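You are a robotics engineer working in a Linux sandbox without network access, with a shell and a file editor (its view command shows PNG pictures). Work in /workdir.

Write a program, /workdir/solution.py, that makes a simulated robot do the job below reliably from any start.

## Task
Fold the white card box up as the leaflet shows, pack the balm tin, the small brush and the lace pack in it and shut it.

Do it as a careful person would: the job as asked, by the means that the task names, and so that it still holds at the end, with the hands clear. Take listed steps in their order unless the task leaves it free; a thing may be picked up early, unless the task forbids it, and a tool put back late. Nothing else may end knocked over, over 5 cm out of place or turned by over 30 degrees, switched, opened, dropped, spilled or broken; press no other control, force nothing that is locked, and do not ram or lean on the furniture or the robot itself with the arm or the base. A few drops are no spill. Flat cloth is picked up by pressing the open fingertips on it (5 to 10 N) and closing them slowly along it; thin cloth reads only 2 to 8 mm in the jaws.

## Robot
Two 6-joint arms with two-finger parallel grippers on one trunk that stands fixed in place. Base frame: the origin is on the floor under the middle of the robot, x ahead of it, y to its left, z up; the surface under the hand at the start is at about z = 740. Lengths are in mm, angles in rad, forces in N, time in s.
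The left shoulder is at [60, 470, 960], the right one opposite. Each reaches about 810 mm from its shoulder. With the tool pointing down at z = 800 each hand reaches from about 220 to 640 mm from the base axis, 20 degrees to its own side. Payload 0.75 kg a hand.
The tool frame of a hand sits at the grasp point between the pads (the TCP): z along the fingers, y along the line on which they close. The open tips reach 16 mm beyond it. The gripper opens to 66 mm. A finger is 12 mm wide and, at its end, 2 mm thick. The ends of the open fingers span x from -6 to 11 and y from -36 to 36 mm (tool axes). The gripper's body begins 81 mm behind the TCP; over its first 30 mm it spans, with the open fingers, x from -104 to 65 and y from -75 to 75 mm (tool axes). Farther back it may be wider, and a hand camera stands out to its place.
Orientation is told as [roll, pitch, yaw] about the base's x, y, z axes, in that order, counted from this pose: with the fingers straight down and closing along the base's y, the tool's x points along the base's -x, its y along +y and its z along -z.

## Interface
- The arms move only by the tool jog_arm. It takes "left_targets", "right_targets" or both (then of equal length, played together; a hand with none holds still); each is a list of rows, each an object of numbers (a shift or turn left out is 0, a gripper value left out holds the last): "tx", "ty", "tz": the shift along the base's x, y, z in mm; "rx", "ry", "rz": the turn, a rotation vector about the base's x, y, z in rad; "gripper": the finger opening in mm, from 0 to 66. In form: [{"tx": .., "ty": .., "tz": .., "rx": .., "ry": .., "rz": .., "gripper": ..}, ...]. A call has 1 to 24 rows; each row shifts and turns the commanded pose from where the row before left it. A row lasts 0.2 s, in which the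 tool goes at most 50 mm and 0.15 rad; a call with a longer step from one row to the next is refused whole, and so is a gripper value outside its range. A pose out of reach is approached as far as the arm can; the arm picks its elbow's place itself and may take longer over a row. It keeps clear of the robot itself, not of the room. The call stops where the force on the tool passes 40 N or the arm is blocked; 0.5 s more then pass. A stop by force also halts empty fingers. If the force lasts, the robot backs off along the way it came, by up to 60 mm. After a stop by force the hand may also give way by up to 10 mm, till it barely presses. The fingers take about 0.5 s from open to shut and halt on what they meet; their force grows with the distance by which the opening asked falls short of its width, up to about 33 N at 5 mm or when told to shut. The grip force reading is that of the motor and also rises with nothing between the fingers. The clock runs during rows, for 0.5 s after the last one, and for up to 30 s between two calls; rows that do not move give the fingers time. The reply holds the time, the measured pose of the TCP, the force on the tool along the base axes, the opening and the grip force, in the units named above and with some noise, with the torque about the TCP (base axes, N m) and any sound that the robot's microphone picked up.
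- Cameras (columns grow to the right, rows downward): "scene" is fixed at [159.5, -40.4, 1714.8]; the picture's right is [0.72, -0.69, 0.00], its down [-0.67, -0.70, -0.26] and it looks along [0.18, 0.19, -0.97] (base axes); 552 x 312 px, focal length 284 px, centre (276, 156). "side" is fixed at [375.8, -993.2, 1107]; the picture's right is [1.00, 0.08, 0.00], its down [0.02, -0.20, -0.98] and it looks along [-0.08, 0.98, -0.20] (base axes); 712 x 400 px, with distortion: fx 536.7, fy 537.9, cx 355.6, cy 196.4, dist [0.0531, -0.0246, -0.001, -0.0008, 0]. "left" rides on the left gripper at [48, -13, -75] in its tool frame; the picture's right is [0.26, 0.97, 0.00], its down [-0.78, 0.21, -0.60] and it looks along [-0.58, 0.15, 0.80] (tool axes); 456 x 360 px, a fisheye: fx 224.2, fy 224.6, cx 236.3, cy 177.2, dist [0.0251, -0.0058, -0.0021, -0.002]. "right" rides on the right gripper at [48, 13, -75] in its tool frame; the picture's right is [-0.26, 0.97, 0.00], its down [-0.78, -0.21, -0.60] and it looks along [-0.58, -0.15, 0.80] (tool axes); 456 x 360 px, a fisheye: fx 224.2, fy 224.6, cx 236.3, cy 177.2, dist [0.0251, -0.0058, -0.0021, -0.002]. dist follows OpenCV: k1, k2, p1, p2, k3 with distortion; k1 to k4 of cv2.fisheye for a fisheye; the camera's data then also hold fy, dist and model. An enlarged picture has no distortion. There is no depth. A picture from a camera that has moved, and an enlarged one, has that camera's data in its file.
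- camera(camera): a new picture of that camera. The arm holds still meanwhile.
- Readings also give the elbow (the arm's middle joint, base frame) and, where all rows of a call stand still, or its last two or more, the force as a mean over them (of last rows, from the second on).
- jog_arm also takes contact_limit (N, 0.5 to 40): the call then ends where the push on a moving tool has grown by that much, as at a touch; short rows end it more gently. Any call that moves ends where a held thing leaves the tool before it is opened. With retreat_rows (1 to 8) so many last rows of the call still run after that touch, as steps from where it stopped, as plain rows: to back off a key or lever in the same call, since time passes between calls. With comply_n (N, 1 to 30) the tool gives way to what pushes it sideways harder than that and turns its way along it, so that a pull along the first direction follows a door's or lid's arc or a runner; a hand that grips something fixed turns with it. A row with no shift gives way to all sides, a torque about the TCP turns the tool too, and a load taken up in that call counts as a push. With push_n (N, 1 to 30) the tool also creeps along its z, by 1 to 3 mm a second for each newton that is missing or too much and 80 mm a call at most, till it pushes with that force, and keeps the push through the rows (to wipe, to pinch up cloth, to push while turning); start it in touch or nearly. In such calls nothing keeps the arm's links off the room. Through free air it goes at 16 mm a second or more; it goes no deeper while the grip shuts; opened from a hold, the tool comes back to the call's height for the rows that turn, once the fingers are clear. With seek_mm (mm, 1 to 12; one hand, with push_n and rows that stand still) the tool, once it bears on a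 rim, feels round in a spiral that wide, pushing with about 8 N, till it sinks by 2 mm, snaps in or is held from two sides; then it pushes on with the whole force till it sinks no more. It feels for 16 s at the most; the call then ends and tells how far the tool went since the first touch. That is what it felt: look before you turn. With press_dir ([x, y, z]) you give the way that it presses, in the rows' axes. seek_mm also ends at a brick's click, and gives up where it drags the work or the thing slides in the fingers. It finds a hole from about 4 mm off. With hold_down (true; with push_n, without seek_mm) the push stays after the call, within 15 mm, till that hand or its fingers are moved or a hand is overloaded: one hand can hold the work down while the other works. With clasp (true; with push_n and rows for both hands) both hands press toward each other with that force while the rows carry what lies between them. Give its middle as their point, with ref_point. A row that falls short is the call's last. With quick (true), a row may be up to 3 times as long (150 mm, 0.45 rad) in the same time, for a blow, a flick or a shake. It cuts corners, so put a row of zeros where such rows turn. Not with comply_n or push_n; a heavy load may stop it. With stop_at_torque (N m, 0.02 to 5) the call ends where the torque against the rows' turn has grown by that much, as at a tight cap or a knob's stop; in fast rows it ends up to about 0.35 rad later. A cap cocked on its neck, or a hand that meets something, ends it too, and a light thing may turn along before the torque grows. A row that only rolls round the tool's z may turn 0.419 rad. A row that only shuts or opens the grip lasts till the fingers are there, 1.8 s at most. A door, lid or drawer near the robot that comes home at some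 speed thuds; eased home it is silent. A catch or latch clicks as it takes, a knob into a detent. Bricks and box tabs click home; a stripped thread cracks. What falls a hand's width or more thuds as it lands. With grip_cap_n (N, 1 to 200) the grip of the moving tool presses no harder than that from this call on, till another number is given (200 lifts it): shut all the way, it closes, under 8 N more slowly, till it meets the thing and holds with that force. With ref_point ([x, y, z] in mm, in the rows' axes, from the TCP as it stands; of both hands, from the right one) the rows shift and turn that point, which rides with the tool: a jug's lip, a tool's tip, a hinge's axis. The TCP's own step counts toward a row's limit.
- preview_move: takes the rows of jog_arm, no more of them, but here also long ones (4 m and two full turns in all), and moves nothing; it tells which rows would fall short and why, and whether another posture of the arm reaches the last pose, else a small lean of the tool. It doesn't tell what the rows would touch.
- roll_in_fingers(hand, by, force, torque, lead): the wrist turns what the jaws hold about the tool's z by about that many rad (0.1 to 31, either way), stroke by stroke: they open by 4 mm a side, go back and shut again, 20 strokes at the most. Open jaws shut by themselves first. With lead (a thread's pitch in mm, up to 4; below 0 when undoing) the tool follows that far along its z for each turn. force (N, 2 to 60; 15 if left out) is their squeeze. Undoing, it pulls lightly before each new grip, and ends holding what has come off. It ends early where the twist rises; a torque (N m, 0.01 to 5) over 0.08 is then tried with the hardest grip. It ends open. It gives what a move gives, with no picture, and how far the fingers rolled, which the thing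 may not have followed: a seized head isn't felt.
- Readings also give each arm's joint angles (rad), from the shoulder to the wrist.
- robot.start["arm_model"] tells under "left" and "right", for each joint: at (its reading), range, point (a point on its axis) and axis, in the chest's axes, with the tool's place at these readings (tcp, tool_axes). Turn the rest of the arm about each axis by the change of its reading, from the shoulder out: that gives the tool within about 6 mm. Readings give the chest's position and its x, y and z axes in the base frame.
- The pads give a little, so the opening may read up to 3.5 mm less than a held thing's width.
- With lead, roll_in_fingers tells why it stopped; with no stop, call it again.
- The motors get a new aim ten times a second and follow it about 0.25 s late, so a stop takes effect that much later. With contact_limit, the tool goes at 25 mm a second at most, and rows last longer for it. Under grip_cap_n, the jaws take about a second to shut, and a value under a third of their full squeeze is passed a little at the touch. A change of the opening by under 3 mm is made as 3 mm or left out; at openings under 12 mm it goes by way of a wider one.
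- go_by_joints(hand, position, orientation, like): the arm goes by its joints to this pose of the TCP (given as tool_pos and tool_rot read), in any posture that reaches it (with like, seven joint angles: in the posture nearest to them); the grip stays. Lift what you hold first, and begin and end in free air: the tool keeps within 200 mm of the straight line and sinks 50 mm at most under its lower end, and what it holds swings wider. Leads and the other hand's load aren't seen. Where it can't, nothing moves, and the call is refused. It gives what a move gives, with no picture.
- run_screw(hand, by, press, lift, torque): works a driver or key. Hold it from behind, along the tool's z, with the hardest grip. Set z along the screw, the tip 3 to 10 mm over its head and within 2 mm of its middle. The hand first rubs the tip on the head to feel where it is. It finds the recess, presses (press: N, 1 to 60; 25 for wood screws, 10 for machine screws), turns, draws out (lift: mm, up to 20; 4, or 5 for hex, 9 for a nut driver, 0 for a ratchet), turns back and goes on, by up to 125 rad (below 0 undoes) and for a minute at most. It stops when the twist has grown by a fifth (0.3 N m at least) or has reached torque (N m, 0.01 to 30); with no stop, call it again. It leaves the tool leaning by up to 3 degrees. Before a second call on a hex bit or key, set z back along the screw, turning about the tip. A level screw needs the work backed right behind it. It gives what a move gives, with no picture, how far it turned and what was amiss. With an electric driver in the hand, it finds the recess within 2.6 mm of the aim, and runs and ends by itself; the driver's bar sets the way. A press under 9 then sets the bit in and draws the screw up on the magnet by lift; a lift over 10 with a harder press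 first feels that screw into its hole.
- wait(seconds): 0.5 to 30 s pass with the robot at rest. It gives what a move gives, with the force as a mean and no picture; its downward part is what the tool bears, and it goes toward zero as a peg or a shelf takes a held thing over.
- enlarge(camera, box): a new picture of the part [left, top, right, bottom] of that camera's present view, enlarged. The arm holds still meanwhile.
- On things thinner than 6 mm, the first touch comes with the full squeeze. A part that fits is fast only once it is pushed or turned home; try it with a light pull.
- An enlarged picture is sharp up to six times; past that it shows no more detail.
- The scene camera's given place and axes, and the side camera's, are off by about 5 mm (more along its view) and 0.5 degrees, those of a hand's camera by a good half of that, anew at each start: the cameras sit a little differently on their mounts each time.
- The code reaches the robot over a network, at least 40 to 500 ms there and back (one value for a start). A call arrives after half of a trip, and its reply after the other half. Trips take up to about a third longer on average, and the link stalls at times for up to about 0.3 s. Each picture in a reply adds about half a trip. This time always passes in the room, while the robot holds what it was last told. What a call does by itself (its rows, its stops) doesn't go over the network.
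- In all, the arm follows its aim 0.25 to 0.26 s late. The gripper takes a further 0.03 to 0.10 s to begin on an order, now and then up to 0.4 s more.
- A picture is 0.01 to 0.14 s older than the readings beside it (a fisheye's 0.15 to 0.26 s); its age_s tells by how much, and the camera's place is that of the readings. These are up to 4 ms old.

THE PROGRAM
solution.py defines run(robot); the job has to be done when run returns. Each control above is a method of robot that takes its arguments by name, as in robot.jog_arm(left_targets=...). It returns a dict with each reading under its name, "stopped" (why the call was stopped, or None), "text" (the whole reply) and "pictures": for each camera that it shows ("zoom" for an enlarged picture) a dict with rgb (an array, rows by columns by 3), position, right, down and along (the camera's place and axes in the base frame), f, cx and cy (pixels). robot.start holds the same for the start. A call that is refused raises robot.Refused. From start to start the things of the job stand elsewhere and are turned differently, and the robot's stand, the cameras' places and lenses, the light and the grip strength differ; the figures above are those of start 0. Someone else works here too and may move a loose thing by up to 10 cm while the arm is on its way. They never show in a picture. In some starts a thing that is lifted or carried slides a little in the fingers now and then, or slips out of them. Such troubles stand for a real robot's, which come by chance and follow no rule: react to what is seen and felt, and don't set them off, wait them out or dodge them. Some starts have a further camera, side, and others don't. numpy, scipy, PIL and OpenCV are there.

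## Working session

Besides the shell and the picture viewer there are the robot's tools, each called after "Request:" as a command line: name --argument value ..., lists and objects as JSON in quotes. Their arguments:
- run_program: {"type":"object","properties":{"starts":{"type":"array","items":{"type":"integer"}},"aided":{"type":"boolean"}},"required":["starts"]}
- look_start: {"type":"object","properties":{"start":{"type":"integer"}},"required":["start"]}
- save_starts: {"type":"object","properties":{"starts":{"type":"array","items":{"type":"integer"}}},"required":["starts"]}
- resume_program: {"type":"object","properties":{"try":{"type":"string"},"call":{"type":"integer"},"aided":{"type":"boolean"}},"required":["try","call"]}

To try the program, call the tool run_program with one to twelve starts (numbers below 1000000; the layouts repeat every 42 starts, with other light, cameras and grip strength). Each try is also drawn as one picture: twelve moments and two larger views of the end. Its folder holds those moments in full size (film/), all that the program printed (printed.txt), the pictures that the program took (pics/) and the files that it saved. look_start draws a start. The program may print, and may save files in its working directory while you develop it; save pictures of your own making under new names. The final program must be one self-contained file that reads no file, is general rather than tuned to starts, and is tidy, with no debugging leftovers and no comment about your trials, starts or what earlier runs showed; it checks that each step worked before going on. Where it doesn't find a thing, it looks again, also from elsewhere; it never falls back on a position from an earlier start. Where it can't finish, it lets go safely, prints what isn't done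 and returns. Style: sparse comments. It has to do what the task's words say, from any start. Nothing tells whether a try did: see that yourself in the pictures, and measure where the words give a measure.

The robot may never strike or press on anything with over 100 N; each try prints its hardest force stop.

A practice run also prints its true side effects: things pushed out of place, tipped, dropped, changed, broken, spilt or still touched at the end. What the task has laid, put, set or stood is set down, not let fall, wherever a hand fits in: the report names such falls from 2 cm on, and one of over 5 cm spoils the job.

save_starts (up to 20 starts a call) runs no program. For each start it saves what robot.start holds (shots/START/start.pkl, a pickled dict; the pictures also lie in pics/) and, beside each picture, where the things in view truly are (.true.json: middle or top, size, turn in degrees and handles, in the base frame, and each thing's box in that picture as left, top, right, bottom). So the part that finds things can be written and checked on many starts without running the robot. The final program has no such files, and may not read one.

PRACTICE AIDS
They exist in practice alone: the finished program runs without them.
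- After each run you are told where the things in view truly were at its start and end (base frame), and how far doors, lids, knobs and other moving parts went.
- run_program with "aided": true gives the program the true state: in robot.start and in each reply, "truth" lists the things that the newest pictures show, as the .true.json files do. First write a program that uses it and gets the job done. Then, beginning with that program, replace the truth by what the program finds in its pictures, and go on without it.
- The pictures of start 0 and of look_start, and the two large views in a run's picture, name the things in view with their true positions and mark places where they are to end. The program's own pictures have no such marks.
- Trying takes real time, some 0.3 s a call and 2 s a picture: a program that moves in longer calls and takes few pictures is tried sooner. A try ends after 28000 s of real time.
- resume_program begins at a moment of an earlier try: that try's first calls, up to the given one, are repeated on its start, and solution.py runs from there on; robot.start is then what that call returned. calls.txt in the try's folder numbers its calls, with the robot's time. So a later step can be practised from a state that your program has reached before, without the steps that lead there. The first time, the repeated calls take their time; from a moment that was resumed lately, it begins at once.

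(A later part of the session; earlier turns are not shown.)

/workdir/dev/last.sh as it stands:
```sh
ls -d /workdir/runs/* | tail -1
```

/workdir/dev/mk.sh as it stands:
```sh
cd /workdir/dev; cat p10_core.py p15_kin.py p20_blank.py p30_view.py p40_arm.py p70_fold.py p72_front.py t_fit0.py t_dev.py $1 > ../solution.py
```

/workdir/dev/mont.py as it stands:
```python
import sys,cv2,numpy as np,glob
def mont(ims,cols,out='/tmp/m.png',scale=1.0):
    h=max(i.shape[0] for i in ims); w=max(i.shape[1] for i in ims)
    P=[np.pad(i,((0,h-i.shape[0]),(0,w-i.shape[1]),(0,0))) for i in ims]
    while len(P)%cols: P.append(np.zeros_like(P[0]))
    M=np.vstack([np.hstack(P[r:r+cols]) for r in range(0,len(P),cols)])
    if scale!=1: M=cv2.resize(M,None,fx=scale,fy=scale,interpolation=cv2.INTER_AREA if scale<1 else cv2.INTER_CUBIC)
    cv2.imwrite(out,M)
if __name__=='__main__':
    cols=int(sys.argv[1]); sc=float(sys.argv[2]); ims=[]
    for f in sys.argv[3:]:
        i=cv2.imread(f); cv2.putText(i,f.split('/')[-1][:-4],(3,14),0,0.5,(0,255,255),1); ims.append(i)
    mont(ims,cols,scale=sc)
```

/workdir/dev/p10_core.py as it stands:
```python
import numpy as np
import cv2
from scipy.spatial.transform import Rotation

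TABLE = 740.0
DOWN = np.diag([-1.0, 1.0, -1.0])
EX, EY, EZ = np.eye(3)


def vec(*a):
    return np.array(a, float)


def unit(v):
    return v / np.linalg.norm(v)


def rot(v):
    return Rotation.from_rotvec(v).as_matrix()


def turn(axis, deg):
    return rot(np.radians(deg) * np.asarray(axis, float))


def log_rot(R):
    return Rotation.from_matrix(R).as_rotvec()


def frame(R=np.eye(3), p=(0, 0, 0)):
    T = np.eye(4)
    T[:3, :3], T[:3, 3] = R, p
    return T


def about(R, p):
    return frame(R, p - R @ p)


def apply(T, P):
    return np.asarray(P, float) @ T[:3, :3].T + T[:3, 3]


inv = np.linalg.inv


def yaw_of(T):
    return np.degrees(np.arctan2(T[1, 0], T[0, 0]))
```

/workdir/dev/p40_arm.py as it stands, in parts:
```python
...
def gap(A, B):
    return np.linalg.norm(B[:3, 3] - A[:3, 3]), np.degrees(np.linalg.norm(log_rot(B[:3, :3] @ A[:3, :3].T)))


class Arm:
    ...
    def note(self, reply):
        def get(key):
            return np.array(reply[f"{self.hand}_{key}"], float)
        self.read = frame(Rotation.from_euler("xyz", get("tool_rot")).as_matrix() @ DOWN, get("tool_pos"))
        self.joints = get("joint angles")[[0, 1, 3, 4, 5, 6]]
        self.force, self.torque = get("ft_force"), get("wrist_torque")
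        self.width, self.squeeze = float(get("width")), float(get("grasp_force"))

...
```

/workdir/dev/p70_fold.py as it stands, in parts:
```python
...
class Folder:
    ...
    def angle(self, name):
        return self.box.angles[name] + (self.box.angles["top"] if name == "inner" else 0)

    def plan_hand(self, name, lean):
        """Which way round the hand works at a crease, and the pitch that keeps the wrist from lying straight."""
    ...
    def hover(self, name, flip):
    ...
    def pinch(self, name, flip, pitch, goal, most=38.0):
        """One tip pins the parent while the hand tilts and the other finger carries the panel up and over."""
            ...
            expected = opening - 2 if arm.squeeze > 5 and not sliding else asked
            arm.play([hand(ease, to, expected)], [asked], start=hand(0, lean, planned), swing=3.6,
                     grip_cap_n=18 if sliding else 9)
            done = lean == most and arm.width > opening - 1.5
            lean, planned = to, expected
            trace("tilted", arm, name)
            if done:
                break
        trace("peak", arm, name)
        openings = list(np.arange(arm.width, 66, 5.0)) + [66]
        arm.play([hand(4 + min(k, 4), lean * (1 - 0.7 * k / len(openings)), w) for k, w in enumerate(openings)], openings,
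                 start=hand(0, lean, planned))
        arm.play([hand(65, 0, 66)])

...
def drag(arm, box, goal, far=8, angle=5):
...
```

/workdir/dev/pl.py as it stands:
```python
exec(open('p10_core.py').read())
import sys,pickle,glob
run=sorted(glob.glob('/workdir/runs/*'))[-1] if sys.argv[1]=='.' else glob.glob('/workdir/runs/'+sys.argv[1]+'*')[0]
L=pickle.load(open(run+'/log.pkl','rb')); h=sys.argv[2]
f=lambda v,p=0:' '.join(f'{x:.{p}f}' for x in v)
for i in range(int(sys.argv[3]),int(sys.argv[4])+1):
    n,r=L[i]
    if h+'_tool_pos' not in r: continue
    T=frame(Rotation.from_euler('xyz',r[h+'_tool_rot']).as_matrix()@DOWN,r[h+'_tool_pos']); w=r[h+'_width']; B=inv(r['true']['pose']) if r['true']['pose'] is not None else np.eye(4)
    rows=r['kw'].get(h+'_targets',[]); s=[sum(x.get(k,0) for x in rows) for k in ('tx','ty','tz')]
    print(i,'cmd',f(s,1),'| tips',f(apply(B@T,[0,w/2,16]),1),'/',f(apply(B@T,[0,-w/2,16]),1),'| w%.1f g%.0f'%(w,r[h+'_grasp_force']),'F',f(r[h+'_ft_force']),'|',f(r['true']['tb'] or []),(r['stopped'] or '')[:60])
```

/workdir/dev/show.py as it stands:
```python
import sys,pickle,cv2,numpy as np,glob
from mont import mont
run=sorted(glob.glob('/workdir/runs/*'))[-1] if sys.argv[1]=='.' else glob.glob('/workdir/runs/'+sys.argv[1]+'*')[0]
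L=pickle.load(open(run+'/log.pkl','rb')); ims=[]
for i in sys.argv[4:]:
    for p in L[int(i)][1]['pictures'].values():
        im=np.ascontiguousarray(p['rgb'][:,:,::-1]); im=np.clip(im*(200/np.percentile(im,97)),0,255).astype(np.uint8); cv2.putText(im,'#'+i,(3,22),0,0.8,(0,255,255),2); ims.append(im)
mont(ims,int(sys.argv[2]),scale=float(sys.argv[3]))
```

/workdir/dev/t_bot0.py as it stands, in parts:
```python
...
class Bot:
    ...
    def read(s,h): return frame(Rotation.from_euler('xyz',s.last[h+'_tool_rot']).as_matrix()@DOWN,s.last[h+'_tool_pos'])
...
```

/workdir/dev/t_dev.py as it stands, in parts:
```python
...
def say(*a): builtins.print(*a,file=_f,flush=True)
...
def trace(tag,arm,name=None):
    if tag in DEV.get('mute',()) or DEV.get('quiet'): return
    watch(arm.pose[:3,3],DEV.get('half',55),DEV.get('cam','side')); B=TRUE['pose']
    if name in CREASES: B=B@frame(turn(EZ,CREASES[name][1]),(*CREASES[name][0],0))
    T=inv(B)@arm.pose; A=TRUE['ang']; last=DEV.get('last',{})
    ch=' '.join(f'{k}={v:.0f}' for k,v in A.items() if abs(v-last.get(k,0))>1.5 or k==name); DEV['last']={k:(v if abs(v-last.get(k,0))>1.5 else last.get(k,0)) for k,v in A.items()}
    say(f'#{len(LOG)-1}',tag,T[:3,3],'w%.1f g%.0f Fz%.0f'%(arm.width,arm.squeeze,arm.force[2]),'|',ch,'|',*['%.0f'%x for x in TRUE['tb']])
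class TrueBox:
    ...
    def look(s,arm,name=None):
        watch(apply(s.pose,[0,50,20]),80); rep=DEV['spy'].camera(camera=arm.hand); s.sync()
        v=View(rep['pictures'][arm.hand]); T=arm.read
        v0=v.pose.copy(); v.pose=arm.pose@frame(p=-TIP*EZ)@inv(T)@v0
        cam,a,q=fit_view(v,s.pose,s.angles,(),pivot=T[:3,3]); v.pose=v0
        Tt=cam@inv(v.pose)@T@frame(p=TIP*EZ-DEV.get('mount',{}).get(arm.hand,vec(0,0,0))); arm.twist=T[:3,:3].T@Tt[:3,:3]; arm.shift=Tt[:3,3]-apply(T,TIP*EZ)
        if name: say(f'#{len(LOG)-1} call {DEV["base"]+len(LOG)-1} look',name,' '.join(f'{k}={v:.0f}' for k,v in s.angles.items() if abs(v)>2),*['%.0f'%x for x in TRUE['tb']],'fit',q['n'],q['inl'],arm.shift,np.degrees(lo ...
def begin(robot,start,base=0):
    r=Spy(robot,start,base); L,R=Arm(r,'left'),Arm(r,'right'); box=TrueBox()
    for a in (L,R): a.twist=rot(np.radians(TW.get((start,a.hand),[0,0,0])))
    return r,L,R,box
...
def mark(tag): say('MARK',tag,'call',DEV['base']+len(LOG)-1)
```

```bash
cd /workdir/dev; cat $(sh last.sh)/out.txt; python3 pl.py . right 30 70; python3 show.py . 3 0.62 38 42 46 50 58 62; cat t_fit0.py
```

```text
#3 call 781 look R inner=18 sideR=77 fearR=79 bearR=80 sideL=76 fearL=74 bearL=79 347 101 741 -4 0 fit 108 105 [ 0.   2.  -5.3] [ 1.1 -1.6 -0.5]
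#9 under [-103.8   -0.1    2.7] w0.0 g22 Fz5 | front=-0 inner=16 sideR=77 fearR=79 bearR=80 sideL=76 fearL=74 bearL=79 | 348 101 741 -4 0
#11 raised [-101.9    2.2    9. ] w0.0 g22 Fz-2 | front=-0 inner=23 | 351 103 741 -3 0
#13 raised [-73.6   1.8  48.1] w0.0 g22 Fz-6 | front=12 top=13 inner=46 | 351 103 741 -3 0
#15 raised [-60.8   6.3  63.4] w0.0 g23 Fz-6 | front=22 | 351 102 741 -4 0
#17 raised [-42.    7.9  83.7] w0.0 g23 Fz-3 | front=48 top=7 inner=32 | 350 101 742 -4 0
#19 raised [-23.5   7.5  86.3] w0.0 g24 Fz2 | front=54 top=10 inner=41 sideL=75 fearL=77 | 350 101 741 -4 0
#22 call 800 look R front=19 inner=24 sideR=77 fearR=79 bearR=80 sideL=75 fearL=75 bearL=79 350 101 741 -4 0 fit 98 90 [ 0.6  2.4 -5.2] [ 1.3 -1.7 -0.6]
MARK raised call 800
#28 under [-84.5  -1.1  33.8] w0.0 g22 Fz4 | front=14 top=5 inner=36 | 351 101 741 -4 0
#30 raised [-64.1  -0.9  51.9] w3.7 g0 Fz3 | front=24 top=10 inner=46 | 351 101 741 -4 0
#32 raised [-49.8  -0.8  63.9] w17.5 g0 Fz3 | front=44 inner=42 | 351 101 741 -4 0
#34 raised [-34.6  -0.5  69.4] w30.8 g0 Fz1 | front=60 sideL=73 fearL=78 | 351 101 741 -4 0
#36 raised [-18.8  -0.2  70. ] w44.2 g0 Fz2 | front=76 inner=39 sideR=75 fearR=85 fearL=85 | 351 101 741 -4 0
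#38 raised [-5.9  0.1 66. ] w57.7 g0 Fz2 | front=90 top=7 fearR=91 fearL=93 | 351 101 741 -4 0
#40 over 65 [-1.1  0.4 60.2] w58.0 g1 Fz6 | front=90 top=10 inner=47 fearR=94 fearL=96 | 351 101 741 -4 0
#42 over 77 [ 2.8  0.3 54.8] w58.2 g2 Fz8 | front=91 top=12 inner=55 fearR=96 fearL=98 | 351 101 741 -4 0
#44 over 89 [ 5.3  0.1 51.1] w58.2 g1 Fz12 | front=92 inner=61 fearR=98 sideL=75 fearL=101 | 351 101 741 -4 0
#46 over 101 [ 6.2  0.5 49.4] w57.7 g0 Fz18 | front=92 inner=67 sideR=77 | 351 101 741 -4 0
#48 over 113 [11.3  1.3 47.9] w47.4 g0 Fz25 | front=92 inner=75 fearR=99 sideL=78 fearL=103 | 351 101 741 -4 0
#49 STOP stopped in row 2 (right hand): the force on the tool passed its limit at 40 N (the reading
#50 over 125 [16.3  1.9 48.4] w37.3 g0 Fz3 | front=92 top=13 inner=78 sideR=79 | 351 101 741 -4 0
#52 over 137 [16.7  2.2 48.1] w33.4 g7 Fz14 | front=92 top=11 inner=83 sideL=80 fearL=100 | 352 102 741 -4 0
#56 over 149 [16.4  2.1 46.7] w32.0 g16 Fz26 | front=92 top=8 inner=91 | 354 105 741 -4 0
#57 STOP stopped in row 2 (right hand): the force on the tool passed its limit at 40 N (the reading
#58 over 161 [15.3  1.9 45.7] w40.5 g0 Fz1 | front=91 inner=94 sideR=81 fearR=95 fearL=95 | 354 105 741 -4 0
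#60 over 173 [ 7.8  2.  45.5] w17.2 g9 Fz18 | front=90 top=5 inner=109 fearR=91 sideL=82 fearL=90 | 355 109 741 -4 0
#62 squeezed [ 5.5  1.7 45.5] w12.4 g29 Fz19 | front=90 inner=120 sideR=83 | 355 110 741 -4 0
#64 let go [ 0.1  1.9 33.1] w65.5 g0 Fz8 | front=91 top=9 inner=112 | 355 111 741 -4 0
#67 call 845 look R front=52 inner=68 sideR=77 fearR=80 bearR=80 sideL=77 fearL=78 bearL=79 351 107 741 -4 0 fit 68 65 [ 2.3  0.5 -7.5] [ 0.2 -3.5  0.5]
MARK rolled call 845
31 cmd -0.8 15.3 12.6 | tips 0.5 -115.7 72.5 / 0.3 -131.7 65.6 | w17.5 g0 F -6 -9 3 | 351 101 741 -4 0 
33 cmd -0.7 16.6 6.2 | tips 0.4 -94.4 80.7 / -0.2 -122.6 68.5 | w30.8 g0 F -4 -9 1 | 351 101 741 -4 0 
35 cmd -0.4 14.8 0.2 | tips 0.1 -72.4 83.9 / -0.5 -113.0 66.5 | w44.2 g0 F -5 -10 2 | 351 101 741 -4 0 
37 cmd -0.3 11.8 -6.7 | tips -0.1 -53.4 82.7 / -0.9 -106.2 59.6 | w57.7 g0 F -4 -8 2 | 351 101 741 -4 0 
39 cmd -0.6 3.9 -8.5 | tips -0.5 -48.4 76.9 / -1.0 -101.6 53.9 | w58.0 g1 F -2 -7 6 | 351 101 741 -4 0 
41 cmd -0.5 1.9 -8.3 | tips -0.4 -44.4 71.5 / -0.9 -97.8 48.3 | w58.2 g2 F -2 -6 8 | 351 101 741 -4 0 
43 cmd -0.8 -0.2 -8.7 | tips -0.3 -42.0 68.1 / -0.7 -95.2 44.5 | w58.2 g1 F 0 -2 12 | 351 101 741 -4 0 
45 cmd -0.9 -0.3 -8.8 | tips -0.7 -40.6 64.4 / -1.1 -94.9 44.7 | w57.7 g0 F -5 -12 18 | 351 101 741 -4 0 
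47 cmd -0.2 3.2 -10.6 | tips -1.6 -39.8 59.6 / -1.8 -85.4 46.7 | w47.4 g0 F -7 -17 25 | 351 101 741 -4 0 
49 cmd 0.5 1.7 -13.4 | tips -2.3 -39.3 57.3 / -2.3 -75.9 49.8 | w37.3 g0 F 1 2 3 | 351 101 741 -4 0 stopped in row 2 (right hand): the force on the tool passed 
51 cmd 0.8 -2.5 -18.8 | tips -2.7 -39.7 55.6 / -2.5 -72.7 51.0 | w33.4 g7 F -9 -15 14 | 352 101 741 -4 0 
53 cmd 0.0 0.0 0.0 | tips -2.5 -40.6 55.1 / -2.4 -73.7 50.6 | w33.4 g6 F -7 -11 14 | 352 102 741 -4 0 
54 cmd 0.0 0.0 0.0 | tips -2.4 -40.7 54.9 / -2.3 -73.5 50.5 | w33.1 g7 F -7 -10 14 | 352 102 741 -4 0 
55 cmd 0.0 -5.7 -23.4 | tips -2.4 -41.6 53.0 / -2.6 -73.5 50.7 | w32.0 g16 F -10 -17 26 | 354 105 741 -4 0 
57 cmd -2.3 -12.1 -26.2 | tips -3.0 -40.4 52.0 / -3.4 -80.9 49.7 | w40.5 g0 F -1 -1 1 | 355 107 741 -4 0 stopped in row 2 (right hand): the force on the tool passed 
59 cmd -2.4 -14.5 -28.0 | tips -2.3 -57.5 51.3 / -2.4 -74.6 50.0 | w17.2 g9 F 4 8 18 | 355 109 741 -4 0 
61 cmd 0.0 0.0 0.0 | tips -2.1 -62.2 51.1 / -2.1 -74.6 50.2 | w12.4 g29 F 0 1 19 | 355 110 741 -4 0 
63 cmd 0.0 0.0 0.0 | tips -2.1 -41.1 40.0 / -2.6 -106.5 36.5 | w65.5 g0 F 1 2 8 | 355 111 741 -4 0 
65 cmd 0.0 0.0 70.0 | tips -2.5 -46.0 80.3 / -2.8 -111.5 80.0 | w65.5 g0 F 1 0 -5 | 351 107 741 -4 0 
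def features(view):
    f = cv2.GaussianBlur(view.rgb.astype(np.float32), (0, 0), 0.6)
    grey = f.mean(-1)
    warm = (f[..., 0] - f[..., 2]) / (grey + 6)
    level = np.percentile(grey, 85)
    dark = cv2.morphologyEx((grey < 0.42 * level).astype(np.uint8), cv2.MORPH_OPEN, np.ones((7, 7), np.uint8))
    dark = cv2.dilate(dark, np.ones((5, 5), np.uint8))
    return np.dstack([warm, np.log(grey + 10), dark.astype(np.float32)])

def visible_edges(view, cam_in_box, angles):
    F = panel_frames(angles)
    eye = cam_in_box[:3,3]
    M = np.array([F[n] for n in NAMES])[EDGE_PANEL]
    P = np.einsum('nij,nj->ni', M[:, :3, :3], EDGE_AT) + M[:, :3, 3]
    N = np.einsum('nij,nj->ni', M[:, :3, :3], EDGE_OUT)
    up = M[:, :3, 2]
    facing = ((eye - P) * up).sum(1)
    P = P + up * (HALF * np.sign(facing))[:, None]
    hits = first_hit(F, eye, P - 1.0 * N)
    hits[EDGE_PANEL, np.arange(len(P))] = np.inf
    dist=np.linalg.norm(eye-P,axis=1)
    keep = (hits.min(0) > 1 - 1.0/dist) & (abs(facing)/dist>0.15) & (EDGE_NEXT==255)
    behind = first_hit(F, eye, P + 4.5 * N)
    behind[EDGE_PANEL, np.arange(len(P))] = np.inf
    return P[keep], N[keep], np.cross(up,N)[keep], EDGE_PANEL[keep], np.isfinite(behind.min(0))[keep], F, keep

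def fit_view(view, box, angles, free=(), pivot=None, sig=(8,8,8,.06,.06,.06), sched=(24,16,10,6,4,3,3), draw=None):
    """box: box->world; returns corrected camera pose"""
    feat = features(view); angles=dict(angles); a0=dict(angles)
    cam = view.pose.copy(); pivot = cam[:3,3] if pivot is None else pivot
    x = np.zeros(6+len(free)); S=np.array(list(sig)+[25]*len(free),float)
    for L in sched:
        cam = frame(p=x[:3]) @ about(rot(x[3:6]), pivot) @ view.pose
        for k,n in enumerate(free): angles[n]=a0.get(n,0)+x[6+k]
        P,N,T,pan,oncard,F,keep = visible_edges(view, inv(box)@cam, angles)
        C = inv(cam)@box; Pc=apply(C,P)
        uv = view.pixel(Pc)
        J = np.stack([(view.pixel(Pc+0.01*e)-uv)/0.01 for e in np.eye(3)],-1)
        t = np.einsum('nij,nj->ni',J,T@C[:3,:3].T); o=np.einsum('nij,nj->ni',J,N@C[:3,:3].T)
        n = np.stack([t[:,1],-t[:,0]],1); n/=np.linalg.norm(n,axis=1)[:,None]+1e-9; n*=np.sign((n*o).sum(1))[:,None]
        ok = view.inside(uv,4)&(Pc[:,2]>10)
        if L>6: ok&=~oncard
        ks=np.arange(-L-2,L+2.01,0.5)
        tt=np.stack([-n[:,1],n[:,0]],1)
        prof=sum(sample(feat,uv[:,None]+ks[None,:,None]*n[:,None]+d*tt[:,None]) for d in (-1.5,0,1.5))/3
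        d=prof[:,6:]-prof[:,:-6]; kk=ks[3:-3]
        score=np.where(oncard[:,None],0,np.maximum(d[...,0],0))+0.7*np.maximum(-d[...,1],0)
        bad=(prof[:,6:,2]+prof[:,:-6,2])>0.1
        score=np.where(bad,0,score)
        w=score*np.exp(-0.5*(kk/(0.8*L))**2)
        j=w.argmax(1); r=np.arange(len(j))
        for _ in range(3):
            j=np.clip(j,1,len(kk)-2); j=j+(score[r,j+1]>score[r,j])*1-(score[r,j-1]>np.maximum(score[r,j],score[r,j+1]))*1
        j=np.clip(j,1,len(kk)-2); a,b,c=score[r,j-1],score[r,j],score[r,j+1]
        off=kk[j]+0.5*np.clip(0.5*(a-c)/np.minimum(a-2*b+c,-1e-6),-1,1)
        ok&=(b>0.15)&(a>0)&(c>0)
        g=np.einsum('ni,nij->nj',n,J)@cam[:3,:3].T
        Pw=apply(box,P)
        A=[-g, -np.cross(Pw-pivot-x[:3],g)]
        for nm in free:
            Fw=box@F[nm]; ax=Fw[:3,:3]@vec(*PANELS[nm][2],0); p=apply(Fw,vec(*PANELS[nm][1],0))
            A.append((np.isin(pan,carried_by(nm))*(np.cross(ax,Pw-p)*g).sum(1)*np.pi/180)[:,None])
        A=np.hstack(A)[ok]; y=off[ok]; dx=np.zeros_like(x)
        for it in range(6):
            e=y-A@dx; s=max(0.6,L/(2+1.5*it)); W=1/(1+(e/s)**2)**2/ (s*s*4)
            H=A.T@(A*W[:,None])+np.diag(S**-2.0)
            dx=np.linalg.solve(H,A.T@(W*y)-x/S**2)
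        x=x+dx
    cam = frame(p=x[:3]) @ about(rot(x[3:6]), pivot) @ view.pose
    for k,nm in enumerate(free): angles[nm]=a0.get(nm,0)+x[6+k]
    e=y-A@dx
    if draw is not None:
        im=cv2.resize(view.rgb[:,:,::-1],None,fx=2,fy=2,interpolation=cv2.INTER_CUBIC)
        for p,k in zip(uv,ok):
            if abs(p).max()<2000: cv2.circle(im,tuple(np.round((p*2+.5)).astype(int)),1,(0,0,255) if k else (255,0,0),-1)
        draw.append(im)
    return cam,angles,dict(n=len(e),inl=int((abs(e)<1).sum()),rms=float(np.sqrt(np.mean(e[abs(e)<2]**2))),cov=np.linalg.inv(H),idx=np.where(keep)[0][ok],e=e,scale=(n*o).sum(1)[ok])Traceback (most recent call last):
  File "/workdir/dev/pl.py", line 7, in <module>
    n,r=L[i]
        ~^^^
IndexError: list index out of range
```

View /tmp/m.png

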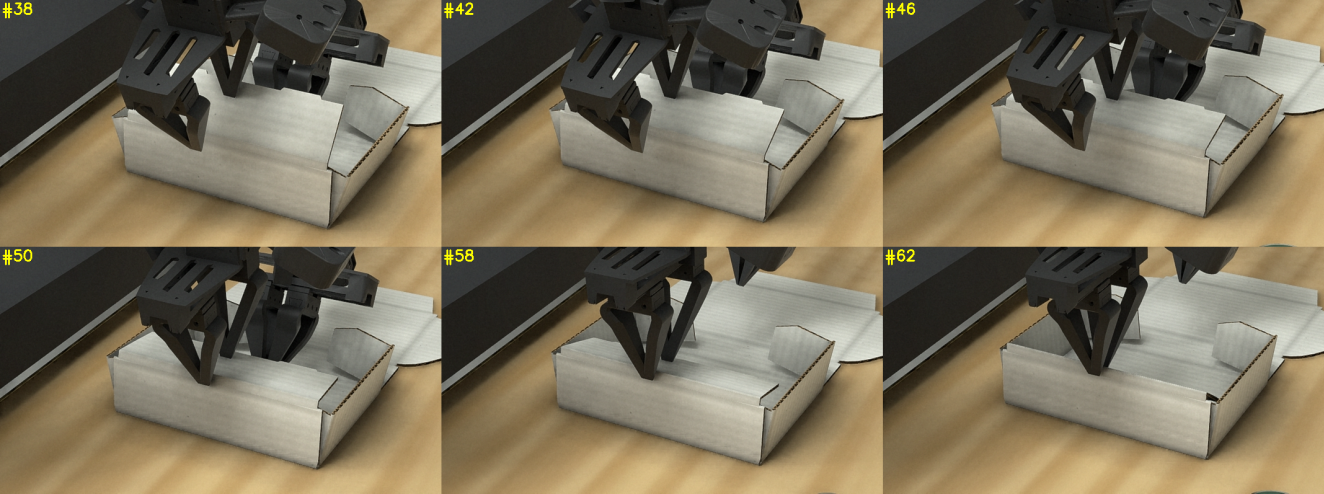

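```bash
cd /workdir/dev; cat e21.py e22.py; tail -42 ../runs/026_start2/out.txt | cut -c1-150
```

```text
def run(robot):
    r,L,R,box=begin(robot,2)
    L.travel(flipped(stance(box.pose,(0,0,110)),True),66); box.look(L,'L')
    A=frame(turn(EZ,-3),(385,185,741.5))
    DEV['mute']=['pressed','tilted']
    F=Folder(L,box)
    for name,goal in (('sideL',145),('sideR',145)):
        for k in range(9):
            if k==0 or gap(box.pose,A)[0]>25:
                drag(L,box,A,15,10); flip,pitch=F.plan_hand(name,36); say(flip,pitch)
            F.hover(name,flip)
            if F.angle(name)>75: break
            F.pinch(name,flip,pitch,goal)
    drag(L,box,A,15,10)
    mark('sides')
def run(robot):
    r,L,R,box=begin(robot,2,535)
    box.look(L,'L'); L.travel(flipped(stance(box.pose,(0,90,100)),True))
    F=Folder(L,box)
    for tag,s in (('L',1),('R',-1)):
        K=box.pose@frame(turn(EZ,90))
        R.travel(R.tipped(stance(K,(-160,-60*s,70),-28)),0); box.look(R,'R')
        hold(R,R.tipped(stance(K,(-160,-60*s,1.5),-28))); trace('held',R); mark('held')
        for name in ('fear'+tag,'bear'+tag):
            F.ear(name); box.look(L,name)
        R.nudge(60*EZ)
    mark('ears')
True 0
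#81 call 81 look sideL  380 170 741 -5 0 fit 216 210 [-0.8 -4.3  1. ] [ 0.5  0.4 -4.6]
#96 peak [-18.3  -1.4  18.8] w45.8 g6 Fz15 | sideL=42 | 378 169 741 -5 0
#102 call 102 look sideL sideL=17 383 170 741 -5 0 fit 220 214 [-0.2 -3.1  1.5] [ 0.4  0.4 -4. ]
#122 peak [-10.9  -0.8  20.6] w49.9 g7 Fz19 | sideL=60 | 383 169 741 -5 0
#128 call 128 look sideL sideL=31 386 169 741 -5 0 fit 216 210 [-0.1 -2.6  1.7] [ 0.4  0.5 -3.9]
#148 STOP stopped in row 1 (left hand): the held thing left the tool; the commanded pose is now the 
#151 STOP stopped in row 1 (left hand): the held thing left the tool; the commanded pose is now the 
#152 STOP stopped in row 1 (left hand): the held thing left the tool; the commanded pose is now the 
#153 STOP stopped in row 1 (left hand): the held thing left the tool; the commanded pose is now the 
#154 peak [-1.  -0.8 12.2] w13.1 g2 Fz2 | sideL=110 | 390 167 741 -5 0
#159 call 159 look sideL sideL=60 396 167 742 -5 0 fit 161 154 [ 1.2 -4.3  1.7] [ 0.3  0.5 -4.4]
#182 peak [26.6 -2.  12.2] w23.2 g1 Fz18 | sideL=135 fearL=-2 | 394 166 741 -5 0
#187 call 187 look sideL sideL=76 398 166 741 -5 0 fit 177 166 [ 1.7 -5.8  2.3] [ 0.1  0.4 -4.6]
#207 call 207 look drag sideL=76 389 174 741 -6 0 fit 217 196 [ 1.2 -2.2  1.5] [ 0.2  0.5 -3.9]
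True 0
#212 call 212 look sideR sideL=76 389 174 741 -6 0 fit 161 157 [-0.1  2.1  0.2] [ 0.2  0.1 -3.8]
#229 peak [-3.2 -0.5  7.7] w8.5 g0 Fz-0 | sideR=0 sideL=76 | 407 168 741 -5 0
#235 call 235 look sideR sideL=76 391 171 741 -6 0 fit 167 162 [-0.1  4.2  0.5] [-0.1 -0.1 -4.5]
#253 peak [-0.9 -4.2  8.3] w0.0 g1 Fz-2 | sideR=1 | 405 167 742 -5 0
#259 call 259 look sideR sideL=75 388 168 741 -7 0 fit 168 163 [-0.6  3.4  0. ] [-0.1 -0.2 -4. ]
#276 peak [-18.3  -1.1  17.2] w45.3 g8 Fz9 | sideR=43 | 392 165 741 -7 0
#282 call 282 look sideR sideR=18 sideL=75 386 169 742 -8 0 fit 152 138 [-1.   2.9  0.5] [-0.1 -0.1 -3.7]
#305 peak [-16.4   3.5  17.9] w45.3 g7 Fz17 | sideR=54 | 388 168 741 -8 0
#311 call 311 look sideR sideR=26 sideL=75 379 172 741 -9 0 fit 134 126 [-1.1  3.   1. ] [-0.2 -0.1 -4.1]
#334 peak [-14.7   1.5  18.2] w40.2 g17 Fz18 | sideR=64 | 378 171 741 -9 0
#340 call 340 look sideR sideR=35 sideL=75 369 176 741 -10 0 fit 129 122 [-0.8  4.6  1. ] [-0.2 -0.2 -4.6]
#363 peak [-11.8  -0.1  17.3] w35.2 g14 Fz18 | sideR=75 | 363 177 741 -11 0
#364 STOP stopped in row 2 (left hand): the force on the tool passed its limit at 40 N (the readings
#368 call 368 look sideR sideR=42 sideL=75 353 184 742 -11 0 fit 121 113 [-0.5  4.7  1. ] [-0.3 -0.2 -4.7]
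#388 STOP stopped in row 2 (left hand): the held thing left the tool; the commanded pose is now the 
#393 peak [-1.8  1.4  9.4] w15.9 g1 Fz8 | sideR=109 | 350 181 741 -11 0
#419 call 419 look drag sideR=60 sideL=74 363 175 742 -9 0 fit 200 184 [-0.9  2.5  1.8] [ 0.1  0.3 -4.5]
#440 call 440 look drag sideR=60 sideL=74 375 172 742 -7 0 fit 203 192 [-0.9  2.1  1.6] [ 0.1  0.2 -4. ]
#456 call 456 look drag sideR=60 sideL=74 376 173 742 -7 0 fit 203 193 [-0.7  2.6  1.8] [-0.   0.2 -3.9]
#472 call 472 look drag sideR=60 sideL=74 377 175 742 -6 0 fit 204 195 [-0.7  2.4  1.5] [ 0.   0.2 -4.4]
True 0
#477 call 477 look sideR sideR=60 sideL=74 377 175 742 -6 0 fit 107 106 [-1.3  4.3  3. ] [-0.6  0.3 -4.6]
#502 peak [21.5 -3.3 12.3] w22.3 g0 Fz18 | sideR=129 | 385 170 741 -6 0
#507 call 507 look sideR sideR=72 sideL=74 376 174 742 -7 0 fit 114 110 [-1.2  4.3  3.9] [-0.8  0.5 -4.4]
#533 peak [23.9 -1.8 13.6] w23.7 g0 Fz19 | sideR=131 | 383 170 741 -7 0
MARK sides call 535
```

```bash
cd /workdir/dev; cat > e25.py <<'EOF'
def run(robot):
    r,L,R,box=begin(robot,2,535)
    box.look(L,'L')
    A=frame(turn(EZ,-3),(385,185,741.5))
    DEV['mute']=['pressed']
    F=Folder(L,box)
    for name,goal in (('sideR',166),('sideL',166)):
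        for k in range(3):
            if k==0 or gap(box.pose,A)[0]>25:
                drag(L,box,A,15,10); flip,pitch=F.plan_hand(name,36); say(flip,pitch)
            F.hover(name,flip)
            if F.angle(name)>86: break
            F.pinch(name,flip,pitch,goal+6*k)
    drag(L,box,A,15,10)
    mark('sides')
EOF
sh mk.sh e25.py
```

```text
(no output)
```

Request:
resume_program --try "026_start2" --call 535 --aided true

```text
start 2: the program ran to its end; ended at 822 s after 267 calls; force stops 0; side effects: none; picture: runs/033_start2/film.png
truly, at the start (base frame, mm): white card box middle [346.0, 146.0, 741.0], turned -12.0 degrees; balm tin middle [515.0, -39.0, 750.0], turned 98.0 degrees; white card box inside top [346.0, 147.0, 743.0], turned -12.0 degrees; small brush middle [373.0, -131.0, 750.0], turned 59.0 degrees; lace pack middle [507.0, -147.0, 749.0], turned -116.0 degrees; white card box right side middle [459.0, 121.0, 741.0], turned to 0.0 degrees (shut 90.0, open 0.0); white card box back wall middle [367.0, 240.0, 741.0], turned to -0.0 degrees (shut 90.0, open 0.0); white card box right back ear middle [480.0, 214.0, 741.0], turned to 0.0 degrees (shut 90.0, open 0.0); white card box front wall middle [325.0, 52.0, 741.0], turned to -0.0 degrees (shut 90.0, open 0.0); white card box right front ear middle [438.0, 25.0, 741.0], turned to -0.0 degrees (shut 90.0, open 0.0); white card box wall top middle [319.0, 24.0, 741.0], turned to -0.0 degrees (shut 90.0, open 0.0); white card box left side middle [233.0, 171.0, 741.0], turned to 0.0 degrees (shut 90.0, open 0.0); white card box left back ear middle [253.0, 264.0, 741.0], turned to 0.0 degrees (shut 90.0, open 0.0); white card box lid middle [386.0, 329.0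, 741.0], turned to -0.0 degrees (shut 90.0, open 0.0); white card box inner wall middle [313.0, -2.0, 741.0], turned to -0.0 degrees (shut 90.0, open 0.0); white card box right lid wing middle [490.0, 309.0, 741.0], turned to 0.0 degrees (shut 90.0, open 0.0)
truly, at the end (base frame, mm): white card box middle [392.0, 182.0, 742.0], turned -8.0 degrees; balm tin middle [515.0, -39.0, 750.0], turned 98.0 degrees; white card box inside top [392.0, 183.0, 743.0], turned -8.0 degrees; small brush middle [373.0, -131.0, 750.0], turned 59.0 degrees; lace pack middle [507.0, -147.0, 749.0], turned -116.0 degrees; white card box left side middle [300.0, 195.0, 766.0], turned to 87.7 degrees (shut 90.0, open 0.0); white card box left back ear middle [308.0, 290.0, 766.0], turned to -12.1 degrees (shut 90.0, open 0.0); white card box left front ear middle [280.0, 100.0, 766.0], turned to -12.0 degrees (shut 90.0, open 0.0); white card box front wall middle [378.0, 86.0, 742.0], turned to 0.1 degrees (shut 90.0, open 0.0); white card box back wall middle [405.0, 277.0, 742.0], turned to -0.0 degrees (shut 90.0, open 0.0); white card box wall top middle [374.0, 59.0, 742.0], turned to -0.1 degrees (shut 90.0, open 0.0); white card box inner wall middle [370.0, 32.0, 742.0], turned to -0.0 degrees (shut 90.0, open 0.0); white card box right side middle [486.0, 168.0, 766.0], turned to 81.5 degrees (shut 90.0, open 0.0); white card box left lid wing middle [315.0, 385.0, 742.0], turned to 0.3 degrees (shut 90.0, open 0.0); white card box right back ear middle [500.0, 263.0, 766.0], turned to -1.1 degrees (shut 90.0, open 0.0); white card box right front ear middle [472.0, 72.0, 766.0], turned to -1.0 degrees (shut 90.0, open 0.0)
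truly, parts that move: white card box right side turns from 90 (shut) to 0 (open) degrees: 0 at the start, 0 to 139.4 on the way, 81.5 at the end; white card box back wall turns from 90 (shut) to 0 (open) degrees: -0 at the start, -0 to 0.2 on the way, -0 at the end; white card box right back ear turns from 90 (shut) to 0 (open) degrees: 0 at the start, -6.8 to 0.1 on the way, -1.1 at the end; white card box front wall turns from 90 (shut) to 0 (open) degrees: -0 at the start, -0 to 0.3 on the way, 0.1 at the end; white card box right front ear turns from 90 (shut) to 0 (open) degrees: -0 at the start, -6.7 to 0.1 on the way, -1 at the end; white card box wall top turns from 90 (shut) to 0 (open) degrees: -0 at the start, -0.1 to -0 on the way, -0.1 at the end; white card box left side turns from 90 (shut) to 0 (open) degrees: 0 at the start, 0 to 147.9 on the way, 87.7 at the end; white card box left back ear turns from 90 (shut) to 0 (open) degrees: 0 at the start, -27.8 to 0.1 on the way, -12.1 at the end
```

```bash
cd /workdir/dev; cat $(sh last.sh)/out.txt | cut -c1-150
```

```text
#3 call 538 look L sideR=77 sideL=74 373 173 741 -7 0 fit 122 121 [-1.3  4.1  2.1] [-0.1  0.4 -5. ]
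#18 call 553 look drag sideR=76 sideL=74 386 184 741 -6 0 fit 211 184 [-1.5  2.7  1.7] [-0.1  0.3 -3.9]
True 0
#23 call 558 look sideR sideR=76 sideL=74 386 184 741 -6 0 fit 107 103 [-2.1  3.5  3.5] [-0.8  0.4 -4.1]
#36 tilted [ 7.6 -0.3  5.8] w61.0 g2 Fz18 | sideR=76 sideL=74 | 390 182 741 -6 0
#38 tilted [10.7 -0.8  6.1] w55.7 g2 Fz17 | sideR=76 | 392 181 741 -6 0
#40 tilted [13.6  1.2  6.3] w49.9 g1 Fz16 | sideR=76 | 394 181 741 -5 0
#42 tilted [16.3  0.4  6. ] w44.2 g1 Fz16 | sideR=80 | 395 180 741 -5 0
#44 tilted [18.4  0.6  5.8] w38.6 g2 Fz15 | sideR=86 | 396 180 741 -5 0
#46 tilted [18.7  0.2  8.2] w34.3 g5 Fz15 | sideR=101 | 395 180 741 -5 0
#48 tilted [21.   0.1  9.7] w30.1 g6 Fz17 | sideR=121 | 395 180 741 -5 0
#50 tilted [19.6 -0.4 10.6] w24.8 g3 Fz12 | sideR=121 | 393 180 741 -5 0
#52 tilted [20.1 -2.3 10.9] w19.1 g2 Fz12 | sideR=132 | 393 180 741 -6 0
#54 tilted [17.9 -2.2 10.9] w13.8 g5 Fz12 | sideR=136 fearR=-2 bearR=-2 | 390 181 741 -6 0
#56 tilted [17.9 -0.8 10.8] w13.8 g5 Fz14 | sideR=136 | 390 181 741 -5 0
#58 tilted [18.  -0.9 10.6] w13.8 g5 Fz17 | sideR=136 | 390 181 741 -5 0
#59 peak [18.  -0.9 10.6] w13.8 g5 Fz17 | sideR=136 | 390 181 741 -5 0
#64 call 599 look sideR sideR=80 sideL=74 377 186 742 -7 0 fit 57 45 [-6.3  1.7  1.4] [-0.2  0.3 -3.2]
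#78 tilted [ 6.3 -0.2  4.2] w61.0 g3 Fz18 | sideR=80 | 380 184 741 -7 0
#80 tilted [ 9.8 -0.3  4.3] w55.4 g1 Fz16 | sideR=80 | 383 183 741 -7 0
#82 tilted [12.5 -0.5  4.2] w49.7 g1 Fz15 | sideR=80 | 385 182 741 -7 0
#84 tilted [15.4  0.4  4.5] w43.7 g0 Fz15 | sideR=80 | 386 181 741 -6 0
#86 tilted [18.1  0.4  4.3] w37.5 g0 Fz15 | sideR=82 | 387 181 741 -6 0
#88 tilted [21.4  0.4  6. ] w32.0 g1 Fz15 | sideR=99 | 388 181 741 -6 0
#90 tilted [24.   0.1  7.6] w27.4 g4 Fz16 | sideR=121 | 388 181 741 -6 0
#92 tilted [22.7 -0.5  8.3] w22.1 g2 Fz14 | sideR=125 | 386 181 741 -6 0
#94 tilted [22.7 -0.7  8.5] w17.0 g3 Fz11 | sideR=135 | 385 181 741 -6 0
#96 tilted [20.2 -1.6  8.2] w12.2 g4 Fz14 | sideR=135 | 382 182 741 -7 0
#97 STOP stopped in row 1 (left hand): the held thing left the tool; the commanded pose is now the 
#98 tilted [17.3 -0.9  9.9] w6.9 g3 Fz3 | sideR=125 | 380 183 741 -7 0
#100 tilted [16.9 -1.  10.3] w9.7 g1 Fz4 | sideR=127 | 380 183 741 -7 0
#101 peak [16.9 -1.  10.3] w9.7 g1 Fz4 | sideR=127 | 380 183 741 -7 0
#106 call 641 look sideR sideR=81 sideL=74 376 185 741 -7 0 fit 56 48 [-6.3 -0.8 -0.9] [-0.1  0.3 -3.1]
#121 tilted [6.5 0.8 1.9] w60.5 g2 Fz16 | sideR=80 | 379 183 741 -7 0
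#123 tilted [8.8 0.8 1.8] w55.2 g2 Fz17 | sideR=80 | 381 182 741 -7 0
#125 tilted [11.9  0.5  1.9] w49.5 g0 Fz15 | sideR=80 | 383 181 741 -7 0
#127 tilted [14.4  0.6  1.8] w43.7 g1 Fz16 | sideR=80 | 384 181 741 -7 0
#129 tilted [17.3  0.1  2. ] w37.7 g0 Fz15 | sideR=82 | 385 180 741 -7 0
#131 tilted [20.3  0.2  3.7] w32.2 g1 Fz16 | sideR=97 | 386 180 741 -7 0
#133 tilted [21.7  0.2  5.2] w27.4 g3 Fz16 | sideR=110 | 386 180 741 -7 0
#135 tilted [23.2  0.1  5.9] w22.3 g3 Fz15 | sideR=127 | 386 180 741 -7 0
#137 tilted [22.4 -0.5  6. ] w17.0 g3 Fz12 | sideR=135 | 385 180 741 -7 0
#139 tilted [20.8 -1.   6.2] w12.7 g5 Fz13 | sideR=136 | 382 180 741 -7 0
#141 tilted [20.3 -1.2  6.8] w9.4 g6 Fz15 | sideR=138 | 382 180 741 -7 0
#143 tilted [18.8 -1.2  7.5] w6.0 g7 Fz18 | sideR=139 fearR=-6 bearR=-6 | 381 180 741 -7 0
#145 tilted [19.  -1.1  7.4] w6.2 g7 Fz17 | sideR=139 | 381 180 741 -7 0
#146 peak [19.  -1.1  7.4] w6.2 g7 Fz17 | sideR=139 | 381 180 741 -7 0
True 0
#154 call 689 look sideL sideR=82 sideL=74 367 183 741 -7 0 fit 174 168 [ 1.1 -3.   2.6] [ 0.3  0.7 -4.2]
#165 tilted [8.  1.  5.3] w58.4 g0 Fz19 | sideR=82 fearR=-1 bearR=-1 sideL=74 | 366 183 741 -7 0
#167 tilted [11.4  1.7  5.1] w51.3 g0 Fz19 | sideL=74 | 365 182 741 -7 0
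#169 tilted [14.7  1.6  5. ] w44.4 g0 Fz18 | sideL=78 | 364 182 741 -7 0
#171 tilted [18.4  1.4  7.5] w37.7 g0 Fz20 | sideL=94 | 363 182 741 -7 0
#173 tilted [21.4  0.9  9.3] w32.2 g2 Fz18 | sideL=116 | 363 182 741 -7 0
#175 tilted [24.5  0.8 10.3] w26.2 g1 Fz17 | sideL=134 | 363 182 741 -7 0
#177 tilted [23.9  0.1 11.2] w21.9 g5 Fz20 | sideL=137 fearL=-4 bearL=-4 | 364 182 741 -7 0
#178 STOP stopped in row 2 (left hand): the held thing left the tool; the commanded pose is now the 
#179 tilted [19.5  1.3 12.3] w15.9 g3 Fz3 | sideL=139 fearL=-9 bearL=-9 | 368 179 741 -7 0
#181 tilted [18.3  0.  14.2] w13.8 g2 Fz7 | sideL=131 fearL=0 bearL=0 | 369 179 741 -7 0
#183 tilted [19.  -0.2 12.7] w14.3 g3 Fz10 | sideL=134 | 369 179 741 -7 0
#184 peak [19.  -0.2 12.7] w14.3 g3 Fz10 | sideL=135 | 369 179 741 -7 0
#189 call 724 look sideL sideR=82 sideL=81 372 180 741 -7 0 fit 106 96 [ 0.1 -7.1  4.9] [ 0.1  0.7 -4.3]
#199 tilted [10.9 -1.7  7.2] w57.3 g0 Fz19 | sideL=81 | 369 181 741 -7 0
#201 tilted [14.7 -1.8  7.5] w50.4 g0 Fz21 | sideL=81 | 368 181 741 -7 0
#203 tilted [18.1 -2.8  7.1] w43.7 g0 Fz20 | sideL=82 | 367 181 741 -8 0
#205 tilted [19.5 -3.   7.3] w39.6 g5 Fz19 | sideL=94 | 367 181 741 -8 0
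#207 tilted [19.8 -3.1  7.4] w38.6 g14 Fz20 | sideL=103 | 367 181 741 -8 0
#209 tilted [21.4 -3.   9.6] w36.1 g6 Fz16 | sideL=120 | 367 181 741 -8 0
#211 tilted [23.8 -3.3 11.5] w30.8 g2 Fz17 | sideL=133 | 367 181 741 -8 0
#213 tilted [23.1 -3.6 12.5] w25.5 g1 Fz21 | sideL=135 fearL=-2 bearL=-2 | 367 181 741 -8 0
#215 tilted [22.4 -3.1 13.4] w21.6 g5 Fz19 | sideL=136 fearL=-3 bearL=-3 | 370 180 741 -8 0
#217 tilted [22.1 -3.4 13.5] w16.8 g7 Fz21 | sideL=141 fearL=-12 bearL=-12 | 370 180 741 -8 0
#219 tilted [22.1 -3.4 13.3] w13.8 g9 Fz22 | sideL=144 fearL=-17 bearL=-17 | 370 180 741 -8 0
#221 tilted [21.9 -3.6 13.5] w12.2 g10 Fz21 | sideL=145 fearL=-20 bearL=-20 | 370 180 741 -8 0
#223 tilted [22.1 -3.6 13.4] w12.0 g9 Fz21 | sideL=146 | 370 180 741 -8 0
#224 peak [22.1 -3.6 13.4] w12.0 g9 Fz21 | sideL=146 fearL=-22 bearL=-22 | 370 180 741 -8 0
#229 call 764 look sideL sideR=82 sideL=86 fearL=-6 bearL=-6 380 184 741 -8 0 fit 111 104 [-2.6 -1.4  1.2] [ 0.6  0.5 -3. ]
#240 tilted [8.  1.6 4. ] w58.2 g0 Fz19 | sideL=86 fearL=-6 bearL=-6 | 378 183 741 -8 0
#242 tilted [11.7  1.4  4. ] w51.3 g0 Fz18 | sideL=86 | 377 183 741 -8 0
#244 tilted [15.1  1.1  4.1] w43.9 g0 Fz21 | sideL=86 | 376 183 741 -8 0
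#246 tilted [16.9  0.9  4.1] w39.8 g6 Fz18 | sideL=96 | 377 182 741 -8 0
#248 tilted [19.1  1.6  5.9] w35.6 g4 Fz18 | sideL=126 | 377 181 741 -8 0
#250 tilted [21.3  1.3  7.7] w30.4 g2 Fz15 | sideL=136 | 377 181 741 -8 0
#252 tilted [20.8  0.8  9. ] w25.3 g3 Fz19 | sideL=138 fearL=-9 bearL=-9 | 378 181 741 -8 0
#254 tilted [21.   0.7  9.4] w20.7 g5 Fz20 | sideL=141 fearL=-15 bearL=-15 | 379 180 741 -8 0
#256 tilted [20.2  0.3  9.9] w15.9 g8 Fz18 | sideL=144 fearL=-20 bearL=-20 | 381 179 741 -8 0
#258 tilted [19.5  0.   9.5] w13.1 g10 Fz22 | sideL=147 fearL=-24 bearL=-24 | 382 179 741 -8 0
#260 tilted [18.8 -0.4 10.5] w10.1 g9 Fz21 | sideL=148 fearL=-26 bearL=-27 | 384 178 741 -8 0
#262 tilted [18.4  0.3 10.9] w8.1 g16 Fz23 | sideL=148 | 384 177 741 -8 0
#264 tilted [18.5 -0.3 10.7] w7.8 g16 Fz22 | sideL=147 | 385 177 741 -8 0
#265 peak [17.5 -0.4 10.7] w7.8 g16 Fz22 | sideL=147 | 386 177 741 -8 0
MARK sides call 802
```

```bash
cd /workdir/dev; python3 - <<'EOF'
s=open('p70_fold.py').read()
s=s.replace('''        trace("peak", arm, name)
''','''        trace("peak", arm, name)
        for _ in range(DEV.get("dwell", 0)):
            arm.note(arm.robot.wait(seconds=30))
            trace("dwell", arm, name)
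''')
open('p70_fold.py','w').write(s)
EOF
cat > e26.py <<'EOF'
def run(robot):
    r,L,R,box=begin(robot,2,802)
    box.look(L,'L')
    DEV['mute']=['pressed','tilted']; DEV['dwell']=2
    F=Folder(L,box)
    name='sideR'
    flip,pitch=F.plan_hand(name,36); say(flip,pitch)
    F.hover(name,flip)
    F.pinch(name,flip,pitch,150)
    box.look(L,'L')
    r.wait(seconds=30); box.look(L,'L')
    r.wait(seconds=30); box.look(L,'L')
EOF
sh mk.sh e26.py
```

```text
(no output)
```

Request:
resume_program --try "033_start2" --call 802 --aided true

```text
start 2: the program ran to its end; ended at 990 s after 48 calls; force stops 0; side effects: none; picture: runs/034_start2/film.png
truly, at the start (base frame, mm): white card box middle [346.0, 146.0, 741.0], turned -12.0 degrees; balm tin middle [515.0, -39.0, 750.0], turned 98.0 degrees; white card box inside top [346.0, 147.0, 743.0], turned -12.0 degrees; small brush middle [373.0, -131.0, 750.0], turned 59.0 degrees; lace pack middle [507.0, -147.0, 749.0], turned -116.0 degrees; white card box right side middle [459.0, 121.0, 741.0], turned to 0.0 degrees (shut 90.0, open 0.0); white card box back wall middle [367.0, 240.0, 741.0], turned to -0.0 degrees (shut 90.0, open 0.0); white card box right back ear middle [480.0, 214.0, 741.0], turned to 0.0 degrees (shut 90.0, open 0.0); white card box front wall middle [325.0, 52.0, 741.0], turned to -0.0 degrees (shut 90.0, open 0.0); white card box right front ear middle [438.0, 25.0, 741.0], turned to -0.0 degrees (shut 90.0, open 0.0); white card box wall top middle [319.0, 24.0, 741.0], turned to -0.0 degrees (shut 90.0, open 0.0); white card box left side middle [233.0, 171.0, 741.0], turned to 0.0 degrees (shut 90.0, open 0.0); white card box left back ear middle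 [253.0, 264.0, 741.0], turned to 0.0 degrees (shut 90.0, open 0.0); white card box lid middle [386.0, 329.0, 741.0], turned to -0.0 degrees (shut 90.0, open 0.0); white card box inner wall middle [313.0, -2.0, 741.0], turned to -0.0 degrees (shut 90.0, open 0.0); white card box right lid wing middle [490.0, 309.0, 741.0], turned to 0.0 degrees (shut 90.0, open 0.0)
truly, at the end (base frame, mm): white card box middle [390.0, 181.0, 741.0], turned -9.0 degrees; balm tin middle [515.0, -39.0, 750.0], turned 98.0 degrees; white card box inside top [390.0, 183.0, 743.0], turned -9.0 degrees; small brush middle [373.0, -131.0, 750.0], turned 59.0 degrees; lace pack middle [507.0, -147.0, 749.0], turned -116.0 degrees; white card box right side middle [484.0, 167.0, 766.0], turned to 82.3 degrees (shut 90.0, open 0.0); white card box right back ear middle [499.0, 261.0, 766.0], turned to -1.0 degrees (shut 90.0, open 0.0); white card box right front ear middle [470.0, 70.0, 766.0], turned to -1.0 degrees (shut 90.0, open 0.0); white card box back wall middle [405.0, 276.0, 741.0], turned to 0.0 degrees (shut 90.0, open 0.0); white card box front wall middle [376.0, 86.0, 742.0], turned to 0.1 degrees (shut 90.0, open 0.0); white card box wall top middle [371.0, 58.0, 742.0], turned to -0.1 degrees (shut 90.0, open 0.0); white card box left side middle [299.0, 195.0, 766.0], turned to 87.2 degrees (shut 90.0, open 0.0); white card box inner wall middle [367.0, 31.0, 742.0], turned to 0.0 degrees (shut 90.0, open 0.0); white card box right lid wing middle [523.0, 353.0, 742.0], turned to 0.4 degrees (shut 90.0, open 0.0); white card box left back ear middle [307.0, 290.0, 766.0], turned to -12.0 degrees (shut 90.0, open 0.0); white card box left front ear middle [278.0, 100.0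, 766.0], turned to -11.9 degrees (shut 90.0, open 0.0)
truly, parts that move: white card box right side turns from 90 (shut) to 0 (open) degrees: 0 at the start, 0 to 139.4 on the way, 82.3 at the end; white card box back wall turns from 90 (shut) to 0 (open) degrees: -0 at the start, -0 to 0.2 on the way, 0 at the end; white card box right back ear turns from 90 (shut) to 0 (open) degrees: 0 at the start, -6.8 to 0.1 on the way, -1 at the end; white card box front wall turns from 90 (shut) to 0 (open) degrees: -0 at the start, -0 to 0.3 on the way, 0.1 at the end; white card box right front ear turns from 90 (shut) to 0 (open) degrees: -0 at the start, -6.7 to 0.1 on the way, -1 at the end; white card box wall top turns from 90 (shut) to 0 (open) degrees: -0 at the start, -0.1 to -0 on the way, -0.1 at the end; white card box left side turns from 90 (shut) to 0 (open) degrees: 0 at the start, 0 to 147.9 on the way, 87.2 at the end; white card box left back ear turns from 90 (shut) to 0 (open) degrees: 0 at the start, -27.8 to 0.1 on the way, -12 at the end
```

```bash
cd /workdir/dev; cat $(sh last.sh)/out.txt | cut -c1-150
```

```text
#3 call 805 look L sideR=82 sideL=88 fearL=-12 bearL=-12 392 182 742 -8 0 fit 98 96 [-0.8 -3.3  0.4] [ 0.3  0.2 -4.1]
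True -0.5
#9 call 811 look sideR sideR=82 sideL=88 fearL=-12 bearL=-12 392 182 742 -8 0 fit 43 38 [-1.4  0.9 -0.5] [ 1.3 -0.  -1.7]
#34 peak [23.9 -0.   9.7] w21.2 g0 Fz18 | sideR=134 sideL=88 fearL=-12 bearL=-12 | 401 177 741 -8 0
#36 dwell [24.5 -0.1  9.4] w21.2 g0 Fz16 | sideR=134 | 401 177 741 -8 0
#38 dwell [23.7 -0.1  9.4] w20.9 g0 Fz17 | sideR=134 | 400 177 741 -8 0
#42 call 844 look L sideR=82 sideL=87 fearL=-12 bearL=-12 390 181 741 -9 0 fit 129 127 [-1.8  2.1  0.8] [-0.2  0.2 -4.1]
#45 call 847 look L sideR=82 sideL=87 fearL=-12 bearL=-12 390 181 741 -9 0 fit 126 121 [-2.8  3.7  4.1] [-0.3  0.7 -4.3]
#48 call 850 look L sideR=82 sideL=87 fearL=-12 bearL=-12 390 181 741 -9 0 fit 125 120 [-2.6  4.2  4.8] [-0.4  0.8 -4.4]
```

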